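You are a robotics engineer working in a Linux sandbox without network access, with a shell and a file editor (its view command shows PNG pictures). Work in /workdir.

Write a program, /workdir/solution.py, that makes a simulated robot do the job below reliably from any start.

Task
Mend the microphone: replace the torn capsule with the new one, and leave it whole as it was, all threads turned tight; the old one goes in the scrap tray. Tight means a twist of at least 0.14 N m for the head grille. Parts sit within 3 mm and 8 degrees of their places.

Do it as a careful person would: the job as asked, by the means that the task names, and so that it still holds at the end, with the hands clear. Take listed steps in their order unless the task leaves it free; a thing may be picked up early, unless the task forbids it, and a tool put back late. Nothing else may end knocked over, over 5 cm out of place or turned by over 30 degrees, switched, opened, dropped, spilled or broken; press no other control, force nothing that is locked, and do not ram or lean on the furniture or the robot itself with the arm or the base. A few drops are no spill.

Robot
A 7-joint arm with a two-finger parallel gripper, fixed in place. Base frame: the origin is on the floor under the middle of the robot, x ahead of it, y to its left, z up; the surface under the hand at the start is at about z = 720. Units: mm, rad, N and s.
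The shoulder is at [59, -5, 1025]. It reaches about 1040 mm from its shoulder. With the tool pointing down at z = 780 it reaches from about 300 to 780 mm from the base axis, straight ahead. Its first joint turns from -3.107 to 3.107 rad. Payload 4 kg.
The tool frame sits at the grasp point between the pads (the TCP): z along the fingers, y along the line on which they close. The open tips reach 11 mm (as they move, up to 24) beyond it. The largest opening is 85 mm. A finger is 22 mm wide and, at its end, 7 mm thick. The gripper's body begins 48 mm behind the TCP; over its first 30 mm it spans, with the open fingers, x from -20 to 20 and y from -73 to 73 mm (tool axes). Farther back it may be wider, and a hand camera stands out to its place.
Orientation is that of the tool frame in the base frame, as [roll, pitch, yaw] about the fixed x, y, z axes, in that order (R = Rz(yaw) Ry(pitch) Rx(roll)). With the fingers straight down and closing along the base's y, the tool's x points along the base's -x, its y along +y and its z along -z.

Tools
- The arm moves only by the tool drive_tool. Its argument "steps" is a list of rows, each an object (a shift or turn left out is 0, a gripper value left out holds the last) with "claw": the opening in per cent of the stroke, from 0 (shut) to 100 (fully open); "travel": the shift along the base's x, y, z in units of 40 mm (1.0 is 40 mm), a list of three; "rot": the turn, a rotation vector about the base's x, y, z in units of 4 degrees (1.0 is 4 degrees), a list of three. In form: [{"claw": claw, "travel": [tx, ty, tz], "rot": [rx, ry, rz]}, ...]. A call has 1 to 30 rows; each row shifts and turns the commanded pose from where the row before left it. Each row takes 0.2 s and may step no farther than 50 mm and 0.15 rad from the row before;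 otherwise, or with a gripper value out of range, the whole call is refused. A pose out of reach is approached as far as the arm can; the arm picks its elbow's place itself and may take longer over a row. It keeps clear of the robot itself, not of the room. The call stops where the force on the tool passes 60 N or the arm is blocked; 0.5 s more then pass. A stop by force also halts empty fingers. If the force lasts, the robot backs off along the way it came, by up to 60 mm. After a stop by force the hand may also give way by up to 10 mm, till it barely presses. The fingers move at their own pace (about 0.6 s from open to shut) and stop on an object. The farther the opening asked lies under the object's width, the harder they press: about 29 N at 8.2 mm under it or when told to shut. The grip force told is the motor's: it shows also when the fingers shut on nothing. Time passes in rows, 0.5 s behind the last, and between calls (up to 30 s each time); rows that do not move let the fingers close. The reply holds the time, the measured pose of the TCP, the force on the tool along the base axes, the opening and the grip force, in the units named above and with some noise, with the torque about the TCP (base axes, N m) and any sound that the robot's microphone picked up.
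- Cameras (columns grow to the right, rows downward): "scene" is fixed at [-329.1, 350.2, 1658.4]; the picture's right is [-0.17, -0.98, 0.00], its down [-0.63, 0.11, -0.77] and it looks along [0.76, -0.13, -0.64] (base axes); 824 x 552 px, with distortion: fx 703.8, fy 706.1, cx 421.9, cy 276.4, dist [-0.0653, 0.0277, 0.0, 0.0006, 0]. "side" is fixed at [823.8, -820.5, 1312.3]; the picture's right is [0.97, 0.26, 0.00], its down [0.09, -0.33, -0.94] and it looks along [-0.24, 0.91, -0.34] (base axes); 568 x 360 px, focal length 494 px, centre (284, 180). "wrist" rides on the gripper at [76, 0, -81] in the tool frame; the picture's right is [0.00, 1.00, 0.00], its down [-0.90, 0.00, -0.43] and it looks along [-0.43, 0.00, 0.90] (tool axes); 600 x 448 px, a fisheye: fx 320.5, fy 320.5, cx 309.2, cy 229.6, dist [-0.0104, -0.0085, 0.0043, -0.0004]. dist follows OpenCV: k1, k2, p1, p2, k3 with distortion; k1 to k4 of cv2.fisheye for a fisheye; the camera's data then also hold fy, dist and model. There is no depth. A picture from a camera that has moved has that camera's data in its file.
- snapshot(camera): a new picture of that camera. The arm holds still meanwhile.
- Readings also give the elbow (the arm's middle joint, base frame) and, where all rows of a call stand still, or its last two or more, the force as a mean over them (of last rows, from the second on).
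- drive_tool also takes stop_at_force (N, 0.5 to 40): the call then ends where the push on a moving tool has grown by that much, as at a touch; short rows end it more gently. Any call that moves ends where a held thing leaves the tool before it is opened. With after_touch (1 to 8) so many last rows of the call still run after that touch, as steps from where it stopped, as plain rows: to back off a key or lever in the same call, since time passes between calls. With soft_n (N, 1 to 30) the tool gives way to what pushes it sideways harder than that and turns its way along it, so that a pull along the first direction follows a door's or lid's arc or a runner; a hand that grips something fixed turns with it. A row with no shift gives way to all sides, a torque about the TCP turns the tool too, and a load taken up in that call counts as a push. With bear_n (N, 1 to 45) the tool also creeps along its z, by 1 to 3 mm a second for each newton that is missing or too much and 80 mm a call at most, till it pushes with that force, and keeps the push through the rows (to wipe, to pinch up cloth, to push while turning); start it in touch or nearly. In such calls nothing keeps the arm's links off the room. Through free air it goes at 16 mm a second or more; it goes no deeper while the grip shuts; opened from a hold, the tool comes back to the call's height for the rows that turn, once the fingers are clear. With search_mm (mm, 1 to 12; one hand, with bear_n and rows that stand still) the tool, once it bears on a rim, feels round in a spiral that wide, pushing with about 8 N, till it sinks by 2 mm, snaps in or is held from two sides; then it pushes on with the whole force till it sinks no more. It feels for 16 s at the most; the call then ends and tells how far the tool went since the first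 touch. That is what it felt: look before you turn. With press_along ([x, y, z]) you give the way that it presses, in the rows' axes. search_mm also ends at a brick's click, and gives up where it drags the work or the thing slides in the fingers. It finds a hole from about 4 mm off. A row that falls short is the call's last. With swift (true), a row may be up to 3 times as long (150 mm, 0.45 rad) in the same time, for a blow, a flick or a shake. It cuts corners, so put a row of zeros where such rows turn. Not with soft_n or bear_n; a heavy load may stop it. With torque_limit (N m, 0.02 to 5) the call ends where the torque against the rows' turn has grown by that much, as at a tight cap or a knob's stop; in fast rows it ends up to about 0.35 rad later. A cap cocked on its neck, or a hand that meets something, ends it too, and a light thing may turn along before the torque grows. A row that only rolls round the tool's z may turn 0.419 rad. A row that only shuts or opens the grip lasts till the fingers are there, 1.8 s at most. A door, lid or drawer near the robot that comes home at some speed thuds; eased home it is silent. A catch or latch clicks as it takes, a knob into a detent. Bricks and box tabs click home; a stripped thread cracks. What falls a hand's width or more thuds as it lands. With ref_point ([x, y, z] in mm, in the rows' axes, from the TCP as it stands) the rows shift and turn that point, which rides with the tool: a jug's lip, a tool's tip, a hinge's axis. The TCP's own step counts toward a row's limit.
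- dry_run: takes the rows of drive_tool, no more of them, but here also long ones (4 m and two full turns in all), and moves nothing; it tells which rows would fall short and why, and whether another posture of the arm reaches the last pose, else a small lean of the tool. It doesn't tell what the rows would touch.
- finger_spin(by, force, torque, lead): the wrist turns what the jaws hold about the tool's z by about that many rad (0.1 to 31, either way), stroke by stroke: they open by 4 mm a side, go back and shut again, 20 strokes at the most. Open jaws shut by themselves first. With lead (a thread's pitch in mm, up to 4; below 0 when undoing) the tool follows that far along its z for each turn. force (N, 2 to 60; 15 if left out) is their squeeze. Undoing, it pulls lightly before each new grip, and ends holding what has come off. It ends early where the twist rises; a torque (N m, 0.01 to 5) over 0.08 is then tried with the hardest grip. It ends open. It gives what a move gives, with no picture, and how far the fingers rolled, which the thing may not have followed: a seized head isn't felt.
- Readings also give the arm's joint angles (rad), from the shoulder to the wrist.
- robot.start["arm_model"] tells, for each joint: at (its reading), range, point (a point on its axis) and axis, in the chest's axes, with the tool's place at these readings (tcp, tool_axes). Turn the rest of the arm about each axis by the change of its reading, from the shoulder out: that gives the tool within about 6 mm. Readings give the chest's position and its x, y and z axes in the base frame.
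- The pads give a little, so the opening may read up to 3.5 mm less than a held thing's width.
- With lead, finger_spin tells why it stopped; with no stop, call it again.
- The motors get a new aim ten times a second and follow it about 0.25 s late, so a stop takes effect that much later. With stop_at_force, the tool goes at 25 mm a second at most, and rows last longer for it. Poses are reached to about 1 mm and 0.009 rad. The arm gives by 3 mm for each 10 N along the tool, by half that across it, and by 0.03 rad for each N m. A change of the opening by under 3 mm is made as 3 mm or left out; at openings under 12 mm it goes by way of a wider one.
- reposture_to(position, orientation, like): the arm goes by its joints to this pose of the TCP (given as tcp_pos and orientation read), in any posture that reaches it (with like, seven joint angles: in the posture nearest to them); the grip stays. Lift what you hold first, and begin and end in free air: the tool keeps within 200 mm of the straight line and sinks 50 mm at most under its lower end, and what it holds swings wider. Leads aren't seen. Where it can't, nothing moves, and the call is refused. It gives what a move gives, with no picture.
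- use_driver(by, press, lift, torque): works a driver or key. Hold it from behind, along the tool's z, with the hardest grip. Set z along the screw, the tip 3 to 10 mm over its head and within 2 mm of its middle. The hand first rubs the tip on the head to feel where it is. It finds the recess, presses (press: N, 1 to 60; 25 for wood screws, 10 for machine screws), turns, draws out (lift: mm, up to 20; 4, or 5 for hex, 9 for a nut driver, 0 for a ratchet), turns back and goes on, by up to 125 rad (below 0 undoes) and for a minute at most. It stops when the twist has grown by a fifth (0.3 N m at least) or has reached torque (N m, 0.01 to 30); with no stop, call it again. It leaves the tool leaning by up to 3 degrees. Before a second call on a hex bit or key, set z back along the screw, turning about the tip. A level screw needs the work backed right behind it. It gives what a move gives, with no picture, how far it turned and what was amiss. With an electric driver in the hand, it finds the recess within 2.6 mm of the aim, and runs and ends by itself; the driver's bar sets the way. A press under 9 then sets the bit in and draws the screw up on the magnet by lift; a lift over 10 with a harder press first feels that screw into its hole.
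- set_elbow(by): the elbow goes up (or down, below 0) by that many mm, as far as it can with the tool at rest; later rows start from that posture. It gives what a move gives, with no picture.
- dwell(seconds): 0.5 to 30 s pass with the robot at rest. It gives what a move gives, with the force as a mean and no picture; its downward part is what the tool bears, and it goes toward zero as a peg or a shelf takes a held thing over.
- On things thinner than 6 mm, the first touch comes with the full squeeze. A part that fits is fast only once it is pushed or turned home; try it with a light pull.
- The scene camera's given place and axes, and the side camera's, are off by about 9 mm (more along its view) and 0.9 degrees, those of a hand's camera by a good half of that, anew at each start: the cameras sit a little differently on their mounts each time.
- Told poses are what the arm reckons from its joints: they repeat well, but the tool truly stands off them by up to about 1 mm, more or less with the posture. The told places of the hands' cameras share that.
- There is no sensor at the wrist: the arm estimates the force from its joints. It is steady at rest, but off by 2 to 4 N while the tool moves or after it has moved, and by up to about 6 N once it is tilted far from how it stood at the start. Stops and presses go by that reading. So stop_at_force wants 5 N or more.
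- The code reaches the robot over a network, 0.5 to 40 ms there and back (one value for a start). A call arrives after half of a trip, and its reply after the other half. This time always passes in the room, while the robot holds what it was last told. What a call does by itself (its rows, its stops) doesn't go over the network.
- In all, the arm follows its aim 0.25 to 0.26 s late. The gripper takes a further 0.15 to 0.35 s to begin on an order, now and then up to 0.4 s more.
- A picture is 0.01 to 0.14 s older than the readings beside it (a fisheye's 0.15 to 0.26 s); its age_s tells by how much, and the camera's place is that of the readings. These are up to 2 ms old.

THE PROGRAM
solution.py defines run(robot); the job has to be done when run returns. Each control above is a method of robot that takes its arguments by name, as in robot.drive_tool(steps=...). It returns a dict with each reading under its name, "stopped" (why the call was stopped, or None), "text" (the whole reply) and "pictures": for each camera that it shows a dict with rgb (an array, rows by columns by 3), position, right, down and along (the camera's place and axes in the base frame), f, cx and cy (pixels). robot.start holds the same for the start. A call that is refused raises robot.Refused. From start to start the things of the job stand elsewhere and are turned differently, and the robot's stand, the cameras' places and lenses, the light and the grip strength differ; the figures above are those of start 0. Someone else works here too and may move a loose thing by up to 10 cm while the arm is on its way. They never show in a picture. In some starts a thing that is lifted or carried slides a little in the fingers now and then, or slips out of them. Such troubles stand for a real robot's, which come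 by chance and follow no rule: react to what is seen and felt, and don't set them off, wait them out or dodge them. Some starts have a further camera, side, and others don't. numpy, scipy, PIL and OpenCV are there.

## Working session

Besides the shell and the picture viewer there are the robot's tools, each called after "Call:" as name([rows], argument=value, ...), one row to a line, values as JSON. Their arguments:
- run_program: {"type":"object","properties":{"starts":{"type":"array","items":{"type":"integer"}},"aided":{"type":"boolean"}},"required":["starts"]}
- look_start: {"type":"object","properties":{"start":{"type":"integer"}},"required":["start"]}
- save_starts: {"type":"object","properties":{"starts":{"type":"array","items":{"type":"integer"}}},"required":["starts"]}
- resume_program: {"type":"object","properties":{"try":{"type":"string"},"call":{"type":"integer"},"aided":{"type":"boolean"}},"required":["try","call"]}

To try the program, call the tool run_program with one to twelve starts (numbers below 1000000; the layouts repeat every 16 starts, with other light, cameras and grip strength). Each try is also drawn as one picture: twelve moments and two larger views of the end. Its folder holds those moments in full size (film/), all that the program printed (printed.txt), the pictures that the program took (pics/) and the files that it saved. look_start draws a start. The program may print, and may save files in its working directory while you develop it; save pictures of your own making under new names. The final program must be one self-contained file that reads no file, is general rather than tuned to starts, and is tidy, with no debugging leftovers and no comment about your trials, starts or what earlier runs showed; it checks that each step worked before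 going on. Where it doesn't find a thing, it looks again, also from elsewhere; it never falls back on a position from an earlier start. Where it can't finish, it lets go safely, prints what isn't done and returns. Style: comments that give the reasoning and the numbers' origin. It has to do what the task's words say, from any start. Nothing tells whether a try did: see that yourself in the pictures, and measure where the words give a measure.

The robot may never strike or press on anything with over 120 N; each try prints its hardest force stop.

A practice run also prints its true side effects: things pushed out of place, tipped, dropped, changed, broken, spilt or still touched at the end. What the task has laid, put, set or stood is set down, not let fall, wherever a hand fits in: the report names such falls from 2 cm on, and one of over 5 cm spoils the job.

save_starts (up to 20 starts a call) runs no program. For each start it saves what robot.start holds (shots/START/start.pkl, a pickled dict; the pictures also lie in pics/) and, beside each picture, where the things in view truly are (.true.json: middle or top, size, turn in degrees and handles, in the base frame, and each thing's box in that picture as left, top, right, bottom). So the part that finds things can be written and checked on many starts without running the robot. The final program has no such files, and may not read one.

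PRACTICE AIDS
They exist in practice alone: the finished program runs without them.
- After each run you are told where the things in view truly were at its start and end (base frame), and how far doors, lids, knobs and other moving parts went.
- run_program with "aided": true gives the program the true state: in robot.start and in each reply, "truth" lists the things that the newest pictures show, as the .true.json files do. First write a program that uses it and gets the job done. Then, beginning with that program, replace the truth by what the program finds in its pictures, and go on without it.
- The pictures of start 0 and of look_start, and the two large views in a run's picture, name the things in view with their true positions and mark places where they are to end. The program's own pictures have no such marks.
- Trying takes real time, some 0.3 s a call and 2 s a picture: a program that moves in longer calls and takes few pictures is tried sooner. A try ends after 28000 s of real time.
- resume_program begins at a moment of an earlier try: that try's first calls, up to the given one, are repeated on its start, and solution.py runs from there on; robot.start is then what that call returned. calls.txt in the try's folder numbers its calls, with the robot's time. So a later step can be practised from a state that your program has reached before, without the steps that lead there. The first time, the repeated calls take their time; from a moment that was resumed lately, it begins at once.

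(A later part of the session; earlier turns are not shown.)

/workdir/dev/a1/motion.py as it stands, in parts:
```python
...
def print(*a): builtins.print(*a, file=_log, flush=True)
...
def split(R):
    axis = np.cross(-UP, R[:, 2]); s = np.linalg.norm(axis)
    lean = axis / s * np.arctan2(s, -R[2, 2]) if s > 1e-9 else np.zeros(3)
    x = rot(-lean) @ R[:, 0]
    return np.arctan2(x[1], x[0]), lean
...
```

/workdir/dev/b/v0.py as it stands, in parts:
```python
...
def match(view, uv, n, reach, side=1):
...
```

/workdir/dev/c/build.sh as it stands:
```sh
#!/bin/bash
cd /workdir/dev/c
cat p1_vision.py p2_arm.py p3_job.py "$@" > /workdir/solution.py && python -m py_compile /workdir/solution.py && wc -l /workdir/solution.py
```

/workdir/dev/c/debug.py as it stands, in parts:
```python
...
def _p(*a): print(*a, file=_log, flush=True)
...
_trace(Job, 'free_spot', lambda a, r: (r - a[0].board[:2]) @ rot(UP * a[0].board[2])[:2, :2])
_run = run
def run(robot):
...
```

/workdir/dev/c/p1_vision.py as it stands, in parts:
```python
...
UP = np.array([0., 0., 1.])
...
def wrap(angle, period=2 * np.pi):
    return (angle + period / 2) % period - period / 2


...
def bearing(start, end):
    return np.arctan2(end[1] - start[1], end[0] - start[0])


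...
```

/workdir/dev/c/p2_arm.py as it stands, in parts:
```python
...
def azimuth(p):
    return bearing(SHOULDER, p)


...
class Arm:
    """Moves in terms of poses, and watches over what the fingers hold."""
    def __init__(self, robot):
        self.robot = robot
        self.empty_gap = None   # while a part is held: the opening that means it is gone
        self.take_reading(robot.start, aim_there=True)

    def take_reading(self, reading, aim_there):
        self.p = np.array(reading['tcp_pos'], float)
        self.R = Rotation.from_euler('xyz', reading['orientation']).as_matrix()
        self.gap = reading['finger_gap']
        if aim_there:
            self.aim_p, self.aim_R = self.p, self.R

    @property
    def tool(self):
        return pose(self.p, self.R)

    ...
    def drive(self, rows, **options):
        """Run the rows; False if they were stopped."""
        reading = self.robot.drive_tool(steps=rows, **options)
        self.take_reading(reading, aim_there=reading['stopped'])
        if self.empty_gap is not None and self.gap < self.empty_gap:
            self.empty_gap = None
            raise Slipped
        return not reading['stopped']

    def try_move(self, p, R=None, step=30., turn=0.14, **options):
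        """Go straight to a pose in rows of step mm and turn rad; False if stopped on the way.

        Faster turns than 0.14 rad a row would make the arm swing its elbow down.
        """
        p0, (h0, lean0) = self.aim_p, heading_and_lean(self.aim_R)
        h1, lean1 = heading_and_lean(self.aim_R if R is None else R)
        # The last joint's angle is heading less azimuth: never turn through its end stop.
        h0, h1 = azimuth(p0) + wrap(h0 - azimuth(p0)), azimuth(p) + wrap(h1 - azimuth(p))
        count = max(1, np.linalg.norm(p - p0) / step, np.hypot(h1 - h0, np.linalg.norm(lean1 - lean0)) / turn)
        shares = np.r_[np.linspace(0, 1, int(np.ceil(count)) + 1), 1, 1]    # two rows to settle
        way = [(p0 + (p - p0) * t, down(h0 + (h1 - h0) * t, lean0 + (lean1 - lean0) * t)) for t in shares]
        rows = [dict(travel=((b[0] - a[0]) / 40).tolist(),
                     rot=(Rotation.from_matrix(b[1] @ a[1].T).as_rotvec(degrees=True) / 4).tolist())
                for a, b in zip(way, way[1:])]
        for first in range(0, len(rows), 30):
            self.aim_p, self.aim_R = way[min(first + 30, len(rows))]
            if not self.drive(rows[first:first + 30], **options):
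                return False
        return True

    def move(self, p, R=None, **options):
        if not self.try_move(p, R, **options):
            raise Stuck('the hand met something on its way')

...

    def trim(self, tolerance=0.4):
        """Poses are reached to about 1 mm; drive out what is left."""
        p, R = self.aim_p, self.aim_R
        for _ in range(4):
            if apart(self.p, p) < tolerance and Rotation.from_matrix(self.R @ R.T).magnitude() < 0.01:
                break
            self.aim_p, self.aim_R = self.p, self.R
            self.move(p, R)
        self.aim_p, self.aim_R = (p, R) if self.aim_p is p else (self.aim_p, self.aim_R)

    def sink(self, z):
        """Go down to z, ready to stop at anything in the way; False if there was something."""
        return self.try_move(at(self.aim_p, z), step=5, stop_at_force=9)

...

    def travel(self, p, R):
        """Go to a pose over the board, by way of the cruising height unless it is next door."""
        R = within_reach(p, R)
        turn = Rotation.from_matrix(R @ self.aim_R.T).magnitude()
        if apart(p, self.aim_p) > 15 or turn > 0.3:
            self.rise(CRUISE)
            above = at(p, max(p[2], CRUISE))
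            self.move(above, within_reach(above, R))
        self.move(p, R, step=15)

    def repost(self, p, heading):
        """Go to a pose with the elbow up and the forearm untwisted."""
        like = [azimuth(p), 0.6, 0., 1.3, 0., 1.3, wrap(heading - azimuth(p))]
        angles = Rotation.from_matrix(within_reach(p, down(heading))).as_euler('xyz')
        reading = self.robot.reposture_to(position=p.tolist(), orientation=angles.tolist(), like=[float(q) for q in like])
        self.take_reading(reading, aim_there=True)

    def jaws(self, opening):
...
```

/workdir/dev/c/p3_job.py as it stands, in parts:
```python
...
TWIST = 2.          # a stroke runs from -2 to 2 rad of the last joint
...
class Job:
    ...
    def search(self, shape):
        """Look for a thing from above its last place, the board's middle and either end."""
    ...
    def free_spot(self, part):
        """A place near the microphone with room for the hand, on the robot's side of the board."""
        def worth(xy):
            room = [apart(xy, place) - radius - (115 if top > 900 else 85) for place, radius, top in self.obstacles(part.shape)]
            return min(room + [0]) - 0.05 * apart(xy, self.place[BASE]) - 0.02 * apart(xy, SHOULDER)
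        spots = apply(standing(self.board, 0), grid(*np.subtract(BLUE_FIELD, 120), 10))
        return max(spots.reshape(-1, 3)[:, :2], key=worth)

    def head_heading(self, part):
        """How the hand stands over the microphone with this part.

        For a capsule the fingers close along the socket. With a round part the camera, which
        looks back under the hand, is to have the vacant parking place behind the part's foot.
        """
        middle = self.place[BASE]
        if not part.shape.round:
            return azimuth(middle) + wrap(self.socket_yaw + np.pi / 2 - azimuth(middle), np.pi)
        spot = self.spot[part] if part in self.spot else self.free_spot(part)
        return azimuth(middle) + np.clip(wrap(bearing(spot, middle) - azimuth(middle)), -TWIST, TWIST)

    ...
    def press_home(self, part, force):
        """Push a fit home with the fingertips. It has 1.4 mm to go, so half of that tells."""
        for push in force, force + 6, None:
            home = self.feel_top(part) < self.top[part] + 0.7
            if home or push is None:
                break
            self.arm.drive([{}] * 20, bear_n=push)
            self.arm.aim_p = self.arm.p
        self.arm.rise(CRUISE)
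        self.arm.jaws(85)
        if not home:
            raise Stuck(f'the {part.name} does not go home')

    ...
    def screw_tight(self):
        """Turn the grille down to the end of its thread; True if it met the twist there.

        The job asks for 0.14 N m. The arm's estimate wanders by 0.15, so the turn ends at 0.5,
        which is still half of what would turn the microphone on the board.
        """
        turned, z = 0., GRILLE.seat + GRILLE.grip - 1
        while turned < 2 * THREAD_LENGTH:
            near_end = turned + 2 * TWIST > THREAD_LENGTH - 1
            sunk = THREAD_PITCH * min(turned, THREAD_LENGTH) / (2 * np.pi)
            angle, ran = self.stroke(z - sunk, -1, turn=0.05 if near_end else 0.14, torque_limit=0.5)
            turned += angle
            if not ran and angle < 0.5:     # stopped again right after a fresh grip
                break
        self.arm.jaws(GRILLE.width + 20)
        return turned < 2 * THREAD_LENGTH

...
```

```bash
cd /workdir && wc -l dev/c/p*.py && cut -c1-170 runs/026_start2/log.txt | grep -v "^ *[0-9]* t[0-9]* \(trim\|jaws\|rise\|travel\)" | head -150
```

```text
  328 dev/c/p1_vision.py
  145 dev/c/p2_arm.py
  510 dev/c/p3_job.py
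  983 total
   1 t3 repost<survey [624.0, 171.3, 1059.5] h2.29 F [-1.  -1.1  1.9] Mz -0.01 g 85.1 q3 0.06   
   5 pic0 look_round<survey new[794, 73, 761]/-45/0 grille[709, 200, 875]/-45/0 mic[709, 200, 795]/-45/0 tray[610, 363, 743]/-45/0
   9 pic1 look_round<survey new[794, 73, 761]/-45/0 grille[709, 200, 875]/-45/0 mic[709, 200, 795]/-45/0 tray[610, 363, 743]/-45/0
  13 pic2 look_round<survey new[794, 73, 761]/-45/0 grille[709, 200, 875]/-45/0 mic[709, 200, 795]/-45/0 tray[610, 363, 743]/-45/0
  17 pic3 look_round<survey new[794, 73, 761]/-45/0 grille[709, 200, 875]/-45/0 mic[709, 200, 795]/-45/0 tray[610, 363, 743]/-45/0
   fit board [ -0.54  -6.23  10.11   0.     0.     0.   688.72 179.66   2.36] 0.73
   fit base [709.88 200.77   2.36] 0.77
   fit base [598.33 370.01   2.36] 0.06
   fit base [ 764.42 -157.81    2.36] 0.01
   fit tray [611.31 362.73   2.36] 0.61
   fit tray [700.21 190.21   3.24] 0.11
   fit tray [428.85 325.4    2.81] 0.02
   fit block [795.39  73.14   2.36] 0.93
   fit block [731.45 244.2    2.7 ] 0.14
   fit block [765.8  192.94   4.04] 0.11
   > free_spot [105.25  85.25]
   > free_spot [105.25  85.25]
  23 pic4 hover<feel_top<note_top new[794, 73, 761]/-45/0 grille[709, 200, 875]/-45/0 mic[709, 200, 795]/-45/0 tray[610, 363, 743]/-45/0
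   fit base [709.99 200.62   2.36] 0.76
   > free_spot [105.25  85.25]
  25 t36 feel_top<note_top<remove_grille [709.7, 200.1, 955.7] h0.04 F [-1.1 -0.7  2.9] Mz -0.13 g 0.0 q3 0.41   
  26 t38 sink<touch<feel_top [709.7, 200.1, 945.9] h0.04 F [-0.8 -1.8  1.6] Mz -0.07 g 0.0 q3 0.41 {'stop_at_force': 9}  
  27 t40 touch<feel_top<note_top [709.7, 199.8, 935.0] h0.04 F [-0.3 -1.4  3.4] Mz -0.03 g 0.0 q3 0.41 {'stop_at_force': 7} STOP in row 10: the force on the tool changed 
   > feel_top head grille 935.0 ref None
  33 pic5 hover<unscrew<carry new[794, 73, 761]/-45/0 grille[709, 200, 875]/-45/0 mic[709, 200, 795]/-45/0 tray[610, 363, 743]/-45/0
   fit base [709.85 200.54   2.36] 0.77
  35 t52 grip<unscrew<carry [709.8, 201.1, 950.3] h-1.70 F [ 0.2 -1.4  0.7] Mz 0.1 g 74.3 q3 0.56   
  36 t55 grip<unscrew<carry [710.1, 200.7, 912.8] h-1.70 F [ 0.5 -0.4  3.4] Mz 0.09 g 74.3 q3 0.59 {'stop_at_force': 9}  
  37 t57 sink<grip<unscrew [709.7, 201.3, 887.7] h-1.70 F [ 0.2 -1.6  3.2] Mz 0.0 g 74.3 q3 0.59 {'stop_at_force': 9}  
   > grip head grille hold [ 0.45 -0.62 49.5 ]
  40 t61 stroke<unscrew<carry [709.4, 201.3, 888.0] h-1.70 F [ 0.4 -1.3  3.1] Mz -0.01 g 68.0 q3 0.59   
  45 t73 stroke<unscrew<carry [709.1, 200.7, 889.9] h2.30 F [ 0.8 -0.5  6.1] Mz -0.11 g 52.4 q3 -0.07   
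  46 t74 stroke<unscrew<carry [709.1, 200.7, 889.9] h2.30 F [ 0.9 -0.5  6.4] Mz -0.09 g 52.4 q3 -0.07   
   > stroke 4.00 True
  48 t83 stroke<unscrew<carry [709.8, 200.5, 889.0] h-1.70 F [ 0.  -0.5  0.8] Mz -0.04 g 68.0 q3 0.56   
  49 t83 stroke<unscrew<carry [709.9, 200.5, 888.9] h-1.70 F [ 0.  -0.4  0.8] Mz -0.04 g 68.0 q3 0.56   
  51 t92 stroke<unscrew<carry [709.4, 200.2, 889.8] h2.30 F [-0.4  0.1  3.8] Mz -0.15 g 54.0 q3 -0.10   
  52 t92 stroke<unscrew<carry [709.4, 200.2, 889.8] h2.30 F [-0.4  0.1  3.8] Mz -0.16 g 54.0 q3 -0.10   
   > stroke 4.00 True
  54 t101 stroke<unscrew<carry [709.5, 200.2, 888.3] h-1.70 F [-0.2 -0.9  2. ] Mz 0.06 g 68.4 q3 0.53   
  55 t101 stroke<unscrew<carry [709.5, 200.0, 888.3] h-1.70 F [-0.2 -0.8  2. ] Mz 0.06 g 68.4 q3 0.53   
  61 t114 stroke<unscrew<carry [709.6, 200.1, 892.1] h2.30 F [ 0.5 -0.7  4.6] Mz 0.07 g 54.0 q3 -0.06   
  62 t115 stroke<unscrew<carry [709.6, 200.1, 892.1] h2.30 F [ 0.5 -0.7  4.7] Mz 0.06 g 54.0 q3 -0.06   
   > stroke 4.00 True
  64 t123 stroke<unscrew<carry [709.9, 200.0, 890.9] h-1.70 F [-0.3 -1.3  1. ] Mz -0.1 g 68.0 q3 0.56   
  65 t124 stroke<unscrew<carry [709.8, 200.1, 890.4] h-1.70 F [-0.3 -1.2  0.9] Mz -0.1 g 68.0 q3 0.56   
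  67 t132 stroke<unscrew<carry [709.5, 200.8, 891.7] h2.31 F [-2.1 -1.3  3.6] Mz -0.11 g 52.7 q3 -0.08   
  68 t133 stroke<unscrew<carry [709.5, 200.8, 891.8] h2.31 F [-2.1 -1.3  3.6] Mz -0.11 g 52.7 q3 -0.08   
   > stroke 4.01 True
  70 t142 stroke<unscrew<carry [710.4, 200.2, 890.3] h-1.70 F [-0.3 -1.4  2.5] Mz 0.05 g 68.0 q3 0.54   
  71 t142 stroke<unscrew<carry [710.5, 200.1, 890.4] h-1.70 F [-0.3 -1.4  2.5] Mz 0.03 g 68.0 q3 0.54   
  77 t155 stroke<unscrew<carry [709.4, 200.5, 892.7] h2.30 F [-0.5 -0.1  5.4] Mz -0.08 g 54.4 q3 -0.09   
  78 t156 stroke<unscrew<carry [709.4, 200.4, 892.7] h2.30 F [-0.5 -0.2  5.4] Mz -0.09 g 54.4 q3 -0.09   
   > stroke 4.00 True
  79 t158 unscrew<carry<remove_grille [709.2, 200.8, 904.3] h2.30 F [ 0.1 -1.2 -0.4] Mz -0.14 g 54.4 q3 -0.09 {'stop_at_force': 7}  
  80 t162 lift<unscrew<carry [709.5, 200.9, 958.8] h2.30 F [-0.4 -1.1 -0.4] Mz -0.23 g 54.4 q3 -0.09   
   > lift 
   > free_spot [105.25  85.25]
  85 t174 sink<touch<set_down [553.6, 194.4, 789.9] h0.63 F [-2.  -1.1  2.1] Mz 0.06 g 54.4 q3 0.18 {'stop_at_force': 9}  
  86 t176 touch<set_down<park [553.8, 194.6, 782.3] h0.63 F [-1.1 -0.8  2.8] Mz 0.04 g 54.4 q3 0.19 {'stop_at_force': 7} STOP in row 7: the force on the tool changed by a
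  89 pic6 hover<hover_parked<park new[794, 73, 761]/-45/0 screen[709, 200, 877]/-45/0 grille[554, 195, 768]/-81/0 mic[709, 200, 795]/-45/0 tray[610, 363, 743]/-45/0
   fit grille [554.64 194.88   0.  ] 0.64
   > free_spot [-84.75  85.25]
   > free_spot [-84.75  85.25]
  95 pic7 hover<feel_top<note_top new[794, 73, 761]/-45/0 screen[709, 200, 877]/-45/0 grille[554, 195, 768]/-81/0 mic[709, 200, 795]/-45/0 tray[610, 363, 743]/-45/0
   fit base [710.04 200.83   2.36] 0.83
   > free_spot [-84.75  85.25]
  97 t192 feel_top<note_top<remove_screen [709.5, 201.5, 946.7] h1.42 F [-0.1 -0.4  1.8] Mz 0.14 g 0.0 q3 0.04   
  99 t194 sink<touch<feel_top [710.0, 200.7, 936.8] h1.42 F [-0.5 -0.4  1.7] Mz 0.08 g 0.0 q3 0.04 {'stop_at_force': 9}  
 100 t196 touch<feel_top<note_top [709.8, 200.5, 927.1] h1.42 F [-0.9 -0.4  3.2] Mz 0.03 g 0.0 q3 0.04 {'stop_at_force': 7} STOP in row 9: the force on the tool changed b
   > feel_top pop screen 927.1 ref None
   > free_spot [-84.75  85.25]
   > free_spot [-84.75  85.25]
 104 pic8 hover<pick_from_head<carry new[794, 73, 761]/-45/0 screen[709, 200, 877]/-45/0 grille[554, 195, 768]/-81/0 mic[709, 200, 795]/-45/0 tray[610, 363, 743]/-45/0
   fit base [710.26 200.5    2.36] 0.82
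   > free_spot [-84.75  85.25]
 106 t204 grip<pick_from_head<carry [710.0, 200.1, 949.5] h1.42 F [0.8 0.2 0.8] Mz -0.08 g 62.5 q3 0.04   
 107 t206 grip<pick_from_head<carry [710.2, 200.2, 911.5] h1.42 F [ 0.3 -0.6  2.8] Mz 0.05 g 62.5 q3 0.04 {'stop_at_force': 9}  
 108 t208 sink<grip<pick_from_head [710.5, 200.1, 886.6] h1.42 F [-0.4 -1.5  2.5] Mz 0.05 g 62.5 q3 0.04 {'stop_at_force': 9}  
   > grip pop screen hold [ 0.46  0.51 36.1 ]
 110 t214 lift<pick_from_head<carry [710.8, 200.2, 936.9] h1.42 F [-0.  -1.   0.4] Mz -0.04 g 41.9 q3 0.04   
   > lift 
   > free_spot [-84.75  85.25]
 115 t227 sink<touch<set_down [688.4, 59.4, 775.2] h0.09 F [-0.2 -0.5  2.9] Mz 0.02 g 41.6 q3 0.22 {'stop_at_force': 9}  
 116 t229 touch<set_down<park [689.1, 59.3, 768.7] h0.09 F [-0.2  0.2  2. ] Mz -0.01 g 41.6 q3 0.21 {'stop_at_force': 7} STOP in row 8: the force on the tool changed by a
 119 pic9 hover<hover_parked<park new[794, 73, 761]/-45/0 screen[688, 59, 758]/-128/0 grille[554, 195, 768]/-81/0 torn[709, 200, 873]/-45/0 mic[709, 200, 795]/-45/0 tray[
   fit screen [688.95  58.96  -0.  ] 1.00
 123 pic10 hover<scrap_capsule new[794, 73, 761]/-45/0 screen[688, 59, 758]/-128/0 grille[554, 195, 768]/-81/0 torn[709, 200, 873]/-45/0 mic[709, 200, 795]/-45/0 tray[610
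   fit base [710.44 200.6    2.36] 0.84
   fit socket [709.88 200.04   2.36] 0.59
 129 pic11 hover<feel_top<note_top new[794, 73, 761]/-45/0 screen[688, 59, 758]/-128/0 grille[554, 195, 768]/-81/0 torn[709, 200, 873]/-45/0 mic[709, 200, 795]/-45/0 tray
   fit base [710.39 200.68   2.36] 0.87
 131 t249 feel_top<note_top<scrap_capsule [709.7, 200.3, 940.3] h0.79 F [ 0.5 -0.4  1.2] Mz -0.15 g 0.0 q3 0.11   
 133 t252 sink<touch<feel_top [710.4, 200.9, 929.9] h0.79 F [ 0.  -0.9  3.7] Mz -0.03 g 0.0 q3 0.11 {'stop_at_force': 9}  
 134 t254 touch<feel_top<note_top [710.3, 200.8, 919.9] h0.79 F [-0.6 -1.6  4.2] Mz -0.02 g 0.0 q3 0.11 {'stop_at_force': 7} STOP in row 10: the force on the tool changed
   > feel_top torn capsule 919.9 ref None
 138 pic12 hover<pick_from_head<carry new[794, 73, 761]/-45/0 screen[688, 59, 758]/-128/0 grille[554, 195, 768]/-81/0 torn[709, 200, 873]/-45/0 mic[709, 200, 795]/-45/0 t
   fit base [710.28 200.7    2.36] 0.86
 140 t262 grip<pick_from_head<carry [710.3, 201.3, 949.2] h0.79 F [ 0.2 -0.8  0. ] Mz 0.0 g 52.0 q3 0.10   
 141 t264 grip<pick_from_head<carry [710.4, 201.1, 914.1] h0.79 F [ 0.9 -1.   2.5] Mz 0.06 g 52.0 q3 0.10 {'stop_at_force': 9}  
 144 t269 sink<grip<pick_from_head [710.1, 200.3, 889.6] h0.79 F [-0.3 -0.7  3.2] Mz 0.15 g 52.0 q3 0.10 {'stop_at_force': 9}  
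   > grip torn capsule hold [ 0.25  0.06 38.6 ]
 146 t272 lift<pick_from_head<carry [710.3, 200.9, 903.0] h0.79 F [ 0.8 -0.8  1.1] Mz -0.03 g 31.7 q3 0.10   
   > lift 
 151 pic13 hover<put_in_tray<carry new[794, 73, 761]/-45/0 screen[688, 59, 758]/-128/0 grille[554, 195, 768]/-81/0 torn[561, 329, 884]/-57/0 tray[610, 363, 743]/-45/0 mic
   fit tray [611.08 363.06   2.36] 0.97
 155 t289 sink<touch<set_down [611.2, 362.9, 781.6] h0.58 F [0.1 0.3 3.5] Mz 0.02 g 31.7 q3 0.12 {'stop_at_force': 9}  
 156 t292 touch<set_down<put_in_tray [612.0, 363.4, 774.3] h0.58 F [ 0.5 -0.4  2.9] Mz 0.04 g 31.7 q3 0.12 {'stop_at_force': 7} STOP in row 8: the force on the tool chang
 161 pic14 hover<put_in_tray<carry new[794, 73, 761]/-45/0 screen[688, 59, 758]/-128/0 grille[554, 195, 768]/-81/0 torn[610, 362, 759]/-57/0 tray[611, 363, 743]/-45/0 mic
   fit tray [611.62 363.62   2.36] 0.98
 165 pic15 hover<pick_new<carry new[794, 73, 761]/-45/0 screen[688, 59, 758]/-128/0 grille[554, 195, 768]/-81/0 torn[610, 362, 759]/-57/0 mic[709, 200, 795]/-45/0 tray[61
   fit block [794.87  72.69   2.36] 0.84
 167 t310 grip<pick_new<carry [794.1, 72.3, 831.7] h0.79 F [ 0.8 -0.5  0.7] Mz -0.08 g 52.4 q3 0.03   
 168 t312 grip<pick_new<carry [793.6, 72.6, 802.0] h0.79 F [-0.3 -1.8  2.6] Mz -0.04 g 52.4 q3 0.03 {'stop_at_force': 9}  
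 173 t318 sink<grip<pick_new [794.3, 72.6, 776.6] h0.79 F [ 0.8 -2.8  3.2] Mz 0.08 g 52.4 q3 0.04 {'stop_at_force': 9}  
   > grip new capsule hold [-3.69  0.41 38.72]
 175 t322 lift<pick_new<carry [794.0, 72.6, 791.7] h0.79 F [-0.1 -0.3 -0.3] Mz 0.0 g 31.7 q3 0.04   
   > lift 
 180 pic16 hover<look_past<lower_into new[677, 168, 899]/-44/8 screen[688, 59, 758]/-128/0 grille[554, 195, 768]/-81/0 torn[610, 362, 759]/-57/0 mic[709, 200, 795]/-45/0 
   fit base [710.02 200.56   2.36] 1.00
   fit socket [710.01 200.1    2.36] 0.97
   fit held [-0.16  0.55 -0.09] 0.97
 181 t332 lower_into<fit_on<put_on [702.6, 207.5, 909.1] h0.79 F [-0.5 -1.2  1.8] Mz -0.03 g 31.7 q3 0.02   
 184 t336 lower_into<fit_on<put_on [703.0, 207.2, 902.5] h0.78 F [-0.6 -1.8  1.7] Mz -0.01 g 31.7 q3 0.02 {'stop_at_force': 9}  
 185 t337 sink<touch<lower_into [702.9, 207.2, 898.6] h0.78 F [-1.  -2.1  1.3] Mz 0.02 g 31.7 q3 0.02 {'stop_at_force': 9}  
 186 t339 touch<lower_into<fit_on [703.0, 207.2, 895.8] h0.78 F [-1.5 -2.   2.2] Mz -0.01 g 31.7 q3 0.02 {'stop_at_force': 7} STOP in row 6: the force on the tool changed
   > lower_into new capsule (0, 9.5) foot 856.8 hold [-3.84  3.65 38.6 ]
 187 t340 fit_on<put_on<carry [702.7, 207.3, 913.5] h0.78 F [-1.6 -0.4 -0.9] Mz -0.16 g 31.7 q3 0.02   
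 191 pic17 hover<look_past<lower_into new[677, 166, 898]/-44/8 screen[688, 59, 758]/-128/0 grille[554, 195, 768]/-81/0 torn[610, 362, 759]/-57/0 mic[709, 200, 795]/-45/0 
   fit base [710.26 200.67   2.36] 1.00
   fit socket [710.2  200.21   2.36] 0.83
   fit held [ 0.74 -0.01 -0.  ] 0.94
 192 t347 lower_into<fit_on<put_on [709.9, 199.3, 907.5] h0.78 F [-1.2 -2.   1.6] Mz -0.12 g 31.7 q3 0.00   
 193 t348 lower_into<fit_on<put_on [709.2, 199.3, 900.7] h0.78 F [ 0.3 -2.   2.5] Mz -0.06 g 31.7 q3 -0.00 {'stop_at_force': 9}  
 196 t352 sink<touch<lower_into [709.2, 199.4, 897.0] h0.78 F [-0.4 -1.1  3. ] Mz -0.05 g 31.7 q3 -0.00 {'stop_at_force': 9}  
 197 t354 touch<lower_into<fit_on [710.2, 199.5, 889.9] h0.78 F [-0.3 -1.6  3.5] Mz -0.02 g 31.7 q3 -0.00 {'stop_at_force': 7} STOP in row 8: the force on the tool change
   > lower_into new capsule (0, 0) foot 852.8 hold [-2.93  3.61 36.84]
 202 pic18 hover<feel_top<press_home new[709, 200, 875]/-45/0 screen[688, 59, 758]/-128/0 grille[554, 195, 768]/-81/0 torn[610, 362, 759]/-57/0 mic[709, 200, 795]/-45/0 t
   fit base [710.72 199.77   2.36] 0.85
 204 t363 feel_top<press_home<fit_capsule [710.1, 199.5, 939.9] h0.78 F [ 0.3 -1.7  0.8] Mz -0.12 g 0.0 q3 0.06   
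 205 t365 sink<touch<feel_top [710.2, 199.3, 929.6] h0.78 F [ 1.3 -0.8  1.7] Mz -0.06 g 0.0 q3 0.06 {'stop_at_force': 9}  
 206 t367 touch<feel_top<press_home [710.1, 199.1, 921.2] h0.78 F [-0.4 -0.1  3.4] Mz -0.05 g 0.0 q3 0.05 {'stop_at_force': 7} STOP in row 8: the force on the tool change
   > feel_top new capsule 921.2 ref 919.9
 207 t372 press_home<fit_capsule [710.8, 199.4, 919.8] h0.78 F [-4.2 -2.3 25.4] Mz -0.03 g 0.0 q3 0.05 {'bear_n': 28}  
 211 pic19 hover<feel_top<press_home new[710, 200, 873]/-45/0 screen[688, 59, 758]/-128/0 grille[554, 195, 768]/-81/0 torn[610, 362, 759]/-57/0 mic[710, 200, 795]/-45/0 t
   fit base [710.33 200.67   2.36] 0.85
 213 t380 feel_top<press_home<fit_capsule [709.9, 201.0, 919.8] h0.78 F [ 0.4 -1.1  3.1] Mz 0.04 g 0.0 q3 0.05   
 214 t381 sink<touch<feel_top [709.6, 200.7, 919.7] h0.78 F [ 0.2 -1.3  3.1] Mz 0.04 g 0.0 q3 0.05 {'stop_at_force': 9} STOP in row 3: the force on the tool changed by as
   > feel_top new capsule 919.7 ref 919.9
 220 pic20 hover<hover_parked<pick_parked new[710, 200, 873]/-45/0 screen[688, 59, 758]/-128/0 grille[554, 195, 768]/-81/0 torn[610, 362, 759]/-57/0 mic[710, 200, 795]/-4
```

```bash
cd /workdir && cut -c1-150 runs/026_start2/log.txt | grep -v "^ *[0-9]* t[0-9]* \(trim\|jaws\|rise\|travel\)" | grep -v "free_spot\| pic" | tail -n +128 | tail -62
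```

```text
 239 t421 lower_into<fit_on<put_on [709.6, 201.3, 899.7] h1.42 F [-0.2 -0.9  1.9] Mz -0.07 g 41.6 q3 -0.10 {'stop_at_force': 9}  
 244 t427 sink<touch<lower_into [709.6, 201.5, 894.1] h1.42 F [-1.1 -1.2  1.7] Mz 0.0 g 41.6 q3 -0.10 {'stop_at_force': 9}  
 245 t429 touch<lower_into<fit_on [710.0, 201.6, 887.0] h1.42 F [-0.6 -1.7  3.2] Mz 0.03 g 41.6 q3 -0.10 {'stop_at_force': 7} STOP in row 8: the force
   > lower_into pop screen (0, 0) foot 851.4 hold [-0.85  1.15 35.6 ]
   fit base [710.18 200.94   2.36] 0.83
 252 t438 feel_top<press_home<refit_screen [709.1, 201.0, 946.6] h1.42 F [ 0.4 -1.4  1.3] Mz -0.03 g 0.0 q3 -0.10   
 255 t442 sink<touch<feel_top [710.1, 200.6, 937.3] h1.42 F [ 0.2 -0.7  1.3] Mz -0.07 g 0.0 q3 -0.10 {'stop_at_force': 9}  
 256 t444 touch<feel_top<press_home [710.4, 200.9, 928.3] h1.42 F [-1.4 -1.1  3.1] Mz 0.0 g 0.0 q3 -0.10 {'stop_at_force': 7} STOP in row 9: the force
   > feel_top pop screen 928.3 ref 927.1
 257 t449 press_home<refit_screen [710.7, 200.4, 926.7] h1.42 F [-4.9 -2.  16.5] Mz -0.09 g 0.0 q3 -0.10 {'bear_n': 18}  
   fit base [710.32 200.66   2.36] 0.82
 263 t457 feel_top<press_home<refit_screen [709.4, 200.7, 933.2] h1.43 F [-1.  -0.5  1.5] Mz -0.03 g 0.0 q3 -0.10   
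 265 t459 sink<touch<feel_top [710.1, 200.6, 937.0] h1.42 F [-0.7 -0.4  3. ] Mz 0.03 g 0.0 q3 -0.10 {'stop_at_force': 9}  
 266 t462 touch<feel_top<press_home [710.5, 200.6, 927.1] h1.42 F [-1.2 -1.6  3.5] Mz 0.05 g 0.0 q3 -0.10 {'stop_at_force': 7} STOP in row 9: the forc
   > feel_top pop screen 927.1 ref 927.1
   fit grille [555.04 194.82  -0.  ] 0.59
 274 t474 grip<pick_parked<carry [554.8, 194.8, 853.1] h0.62 F [-0.7 -0.8  3.1] Mz -0.11 g 74.3 q3 0.01   
 275 t477 grip<pick_parked<carry [554.7, 194.7, 806.7] h0.62 F [-0.2 -0.6  3. ] Mz -0.07 g 74.3 q3 0.01 {'stop_at_force': 9}  
 276 t479 sink<grip<pick_parked [554.3, 195.0, 781.9] h0.62 F [ 0.2 -0.9  2.5] Mz 0.02 g 74.3 q3 0.01 {'stop_at_force': 9}  
   > grip head grille hold [ 0.44  0.73 50.  ]
 278 t482 lift<pick_parked<carry [555.0, 194.5, 787.1] h0.62 F [-0.4 -1.3 -1. ] Mz -0.15 g 54.4 q3 0.01   
   > lift 
   fit base [710.57 200.74   2.36] 0.94
   fit held [-0.02 -0.39  0.  ] 0.76
 284 t491 lower_into<fit_on<put_on [710.0, 201.0, 964.4] h0.04 F [-1.  -0.9  1. ] Mz -0.07 g 54.4 q3 0.13   
 285 t494 lower_into<fit_on<put_on [710.4, 200.9, 904.4] h0.04 F [ 0.2 -1.9  1.5] Mz 0.05 g 54.4 q3 0.13 {'stop_at_force': 9}  
 286 t496 sink<touch<lower_into [710.7, 200.8, 901.0] h0.04 F [-0.2 -1.5  1.9] Mz -0.05 g 54.4 q3 0.13 {'stop_at_force': 9}  
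 287 t498 touch<lower_into<fit_on [710.2, 200.6, 892.8] h0.04 F [-1.2 -1.5  2. ] Mz 0.01 g 54.4 q3 0.13 {'stop_at_force': 7} STOP in row 8: the force 
   > lower_into head grille (0, 0) foot 842.8 hold [ 0.42  0.34 50.  ]
 290 t505 stroke<screw_tight<refit_grille [709.8, 200.7, 893.2] h2.30 F [-0.4 -1.   1.6] Mz -0.15 g 68.4 q3 -0.24   
 293 t515 stroke<screw_tight<refit_grille [710.2, 201.1, 890.5] h-1.70 F [-3.  -1.2  0.7] Mz -0.01 g 54.0 q3 0.36 {'torque_limit': 0.5}  
 294 t516 stroke<screw_tight<refit_grille [710.2, 201.1, 890.5] h-1.70 F [-3.1 -1.2  0.6] Mz 0.01 g 54.0 q3 0.36 {'torque_limit': 0.5}  
   > stroke 4.00 True
 296 t524 stroke<screw_tight<refit_grille [710.7, 201.0, 890.6] h2.30 F [-0.9 -0.9  2.8] Mz 0.04 g 68.0 q3 -0.27   
 297 t525 stroke<screw_tight<refit_grille [710.8, 201.0, 891.0] h2.30 F [-0.8 -0.9  2.8] Mz 0.03 g 68.0 q3 -0.27   
 299 t533 stroke<screw_tight<refit_grille [710.4, 200.7, 890.3] h-1.70 F [-3.3 -1.6  1.2] Mz 0.07 g 54.0 q3 0.37 {'torque_limit': 0.5}  
 300 t534 stroke<screw_tight<refit_grille [710.5, 200.7, 890.3] h-1.70 F [-3.2 -1.5  1.3] Mz 0.07 g 54.0 q3 0.37 {'torque_limit': 0.5}  
   > stroke 4.00 True
 302 t543 stroke<screw_tight<refit_grille [711.4, 200.5, 891.4] h2.30 F [-1.2 -0.9  1.8] Mz -0.17 g 68.4 q3 -0.25   
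 303 t543 stroke<screw_tight<refit_grille [711.3, 200.7, 891.4] h2.30 F [-1.2 -0.9  1.8] Mz -0.18 g 68.4 q3 -0.25   
 306 t553 stroke<screw_tight<refit_grille [710.1, 200.6, 889.8] h-1.70 F [-0.6 -2.8  2.6] Mz -0.11 g 52.7 q3 0.36 {'torque_limit': 0.5}  
 307 t554 stroke<screw_tight<refit_grille [710.1, 200.6, 889.8] h-1.70 F [-0.6 -2.8  2.6] Mz -0.1 g 52.7 q3 0.36 {'torque_limit': 0.5}  
   > stroke 4.00 True
 309 t562 stroke<screw_tight<refit_grille [710.1, 200.9, 890.7] h2.30 F [0.9 0.2 1.9] Mz -0.05 g 68.0 q3 -0.28   
 310 t563 stroke<screw_tight<refit_grille [710.1, 200.9, 890.4] h2.30 F [0.9 0.2 1.8] Mz -0.06 g 68.0 q3 -0.28   
 314 t574 stroke<screw_tight<refit_grille [710.3, 200.8, 888.4] h-1.70 F [ 0.  -1.7 -1.4] Mz -0.12 g 54.4 q3 0.39 {'torque_limit': 0.5}  
 315 t575 stroke<screw_tight<refit_grille [710.3, 200.8, 888.4] h-1.70 F [-0.3 -1.7 -1.9] Mz -0.12 g 54.4 q3 0.39 {'torque_limit': 0.5}  
   > stroke 4.00 True
 317 t584 stroke<screw_tight<refit_grille [710.4, 200.7, 888.8] h2.30 F [ 0.2 -0.9  1.9] Mz -0.03 g 68.4 q3 -0.26   
 318 t585 stroke<screw_tight<refit_grille [710.4, 200.8, 889.0] h2.30 F [ 0.2 -0.9  1.9] Mz -0.01 g 68.4 q3 -0.26   
 320 t593 stroke<screw_tight<refit_grille [710.2, 200.7, 888.8] h0.81 F [-0.1 -1.   1.9] Mz -0.01 g 54.0 q3 -0.02 {'torque_limit': 0.5}  
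 321 t601 stroke<screw_tight<refit_grille [710.7, 200.2, 889.0] h-0.69 F [ 0.7 -3.2  2.2] Mz 0.24 g 52.7 q3 0.21 {'torque_limit': 0.5}  
 322 t602 stroke<screw_tight<refit_grille [710.6, 200.5, 889.0] h-0.71 F [-0.6 -1.1  0.3] Mz -0.05 g 52.7 q3 0.21 {'torque_limit': 0.5} STOP in row 3:
   > stroke 3.01 False
 324 t609 stroke<screw_tight<refit_grille [711.2, 200.7, 887.1] h2.31 F [-0.4 -1.6  0.8] Mz -0.01 g 68.0 q3 -0.27   
 327 t613 stroke<screw_tight<refit_grille [710.2, 200.8, 887.4] h2.27 F [ 0.9 -0.6  1.8] Mz -0.23 g 54.4 q3 -0.26 {'torque_limit': 0.5} STOP in row 3:
   > stroke 0.03 False
   fit base [710.8  201.04   2.36] 0.77
 336 t628 feel_top<refit_grille [710.0, 201.0, 954.6] h0.06 F [ 0.5 -0.6  2.6] Mz -0.03 g 0.0 q3 -0.00   
 338 t630 sink<touch<feel_top [710.9, 201.2, 945.3] h0.04 F [-0.1 -1.2  2.3] Mz -0.03 g 0.0 q3 -0.01 {'stop_at_force': 9}  
 339 t633 touch<feel_top<refit_grille [710.8, 201.0, 935.2] h0.04 F [-0.5 -2.1  3.2] Mz -0.02 g 0.0 q3 -0.01 {'stop_at_force': 7} STOP in row 10: the 
   > feel_top head grille 935.2 ref 935.0
```

```bash
cd /workdir/dev/c && python - <<'E'
s=open('p2_arm.py').read()
a=s.index('    def trim('); b=s.index('    def sink(')
s=s[:a]+'''    def trim(self, tolerance=0.4):
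        """Poses are reached to about 1 mm; drive out what is left."""
        p, R = self.aim_p, self.aim_R
        for _ in range(4):
            miss, turn = self.p - p, Rotation.from_matrix(self.R @ R.T).magnitude()
            if np.hypot(*miss[:2]) < tolerance and abs(miss[2]) < 1.2 and turn < 0.01:
                break
            self.aim_here()
            self.move(p, R)

'''+s[b:]
s=s.replace('''        self.take_reading(robot.start, aim_there=True)

    def take_reading(self, reading, aim_there):
''','''        self.take_reading(robot.start)
        self.aim_here()

    def take_reading(self, reading):
''').replace('''        if aim_there:
            self.aim_p, self.aim_R = self.p, self.R
''','''
    def aim_here(self):
        """Rows are steps from the commanded pose; take that to be where the tool is now."""
        self.aim_p, self.aim_R = self.p, self.R
''').replace('''        self.take_reading(reading, aim_there=reading['stopped'])
''','''        self.take_reading(reading)
        if reading['stopped']:
            self.aim_here()
''').replace('''        self.take_reading(reading, aim_there=True)
''','''        self.take_reading(reading)
        self.aim_here()
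''').replace('turn=0.14,','turn=0.145,').replace('Faster turns than 0.14 rad a row would make','Faster turns than that would make')
s=s.replace('''    def travel(self''','''    def press(self, force):
        """Bear down for 4 s on what is touched, and come free of it again."""
        self.drive([{}] * 20, bear_n=force)
        # The arm gives, so the commanded pose has sunk up to 25 mm under the tool.
        self.move(self.aim_p + UP * 45, step=6)
        self.aim_here()

    def travel(self''')
open('p2_arm.py','w').write(s)
s=open('p3_job.py').read()
s=s.replace('''            self.arm.drive([{}] * 20, bear_n=push)
            self.arm.aim_p = self.arm.p
''','''            self.arm.press(push)
''').replace('turn=0.05 if near_end else 0.14,','turn=0.05 if near_end else 0.145,')
s=s.replace('''        spot = self.spot[part] if part in self.spot else self.free_spot(part)
        return azimuth(middle) + np.clip(wrap(bearing(spot, middle) - azimuth(middle)), -TWIST, TWIST)''','''        if part not in self.spot:
            self.spot[part] = self.free_spot(part)
        return azimuth(middle) + np.clip(wrap(bearing(self.spot[part], middle) - azimuth(middle)), -TWIST, TWIST)''')
open('p3_job.py','w').write(s)
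s=open('debug.py').read()
s=s.replace("_run = run","""_drive = Arm.drive
def drive(self, rows, **o):
    try: return _drive(self, rows, **o)
    except Slipped:
        _p('   ! SLIP'); self.robot.snapshot(camera='wrist'); self.robot.snapshot(camera='scene'); raise
Arm.drive = drive
_run = run""")
open('debug.py','w').write(s)
E
./build.sh debug.py
cat > rep.py <<'E'
import sys,glob,re,os
for d in sorted(sum([glob.glob('/workdir/runs/%s*'%p) for p in sys.argv[1:]],[]),key=lambda d:(d.split('/')[-1][:3],int(d.split('start')[-1]))):
    if not os.path.exists(d+'/log.txt'): continue
    L=open(d+'/log.txt').read().split('\n'); o=[]
    for i,l in enumerate(L):
        m=re.search(r'> lower_into (\w+) \w+ \((.*?)\) foot ([\d.]+)',l)
        if m: o.append('%s%s:%s'%(m[1][0],'' if m[2] in('0, 0','0, 9.5') else '('+m[2]+')',m[3][1:]))
        m=re.search(r'> feel_top (\w+) \w+ ([\d.]+) ref ([\d.]+)',l)
        if m: o.append('%+.1f'%(float(m[2])-float(m[3])))
        m=re.search(r'fit held \[(.*)\] ([\d.]+)',l)
        if m:
            x=[float(v) for v in m[1].split()]
            if abs(x[0])>1.2 or abs(x[1])>1.2 or abs(x[2])>.04 or float(m[2])<.6: o.append('H%s/%s'%(x,m[2]))
        if '> search' in l: o.append('search:'+l.split()[-1])
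        if '   !' in l: o.append(l.strip())
        if 'sound' in l and 'click' not in l: o.append('SND@'+l.split()[0])
        if 'Traceback' in l: o.append('CRASH')
        m=re.search(r'> stroke ([\d.-]+) False',l)
        if m: o.append('s'+m[1])
    t=[l for l in L if re.match(r' *\d+ t\d',l)]
    fm=max(max(abs(float(v)) for v in re.search(r'F \[(.*?)\]',l)[1].split()[:2]) for l in t)
    print(d.split('/')[-1],t[-1].split()[1],'Fxy%.0f'%fm,*o,'' if 'mended' in open(d+'/printed.txt').read() else 'NOT DONE')
E
python rep.py 026
```

```text
1055 /workdir/solution.py
026_start2 t636 Fxy5 H[-0.16, 0.55, -0.09]/0.97 n:56.8 n:52.8 +1.3 -0.2 p:51.4 +1.2 +0.0 h:42.8 s3.01 s0.03 +0.2 
```

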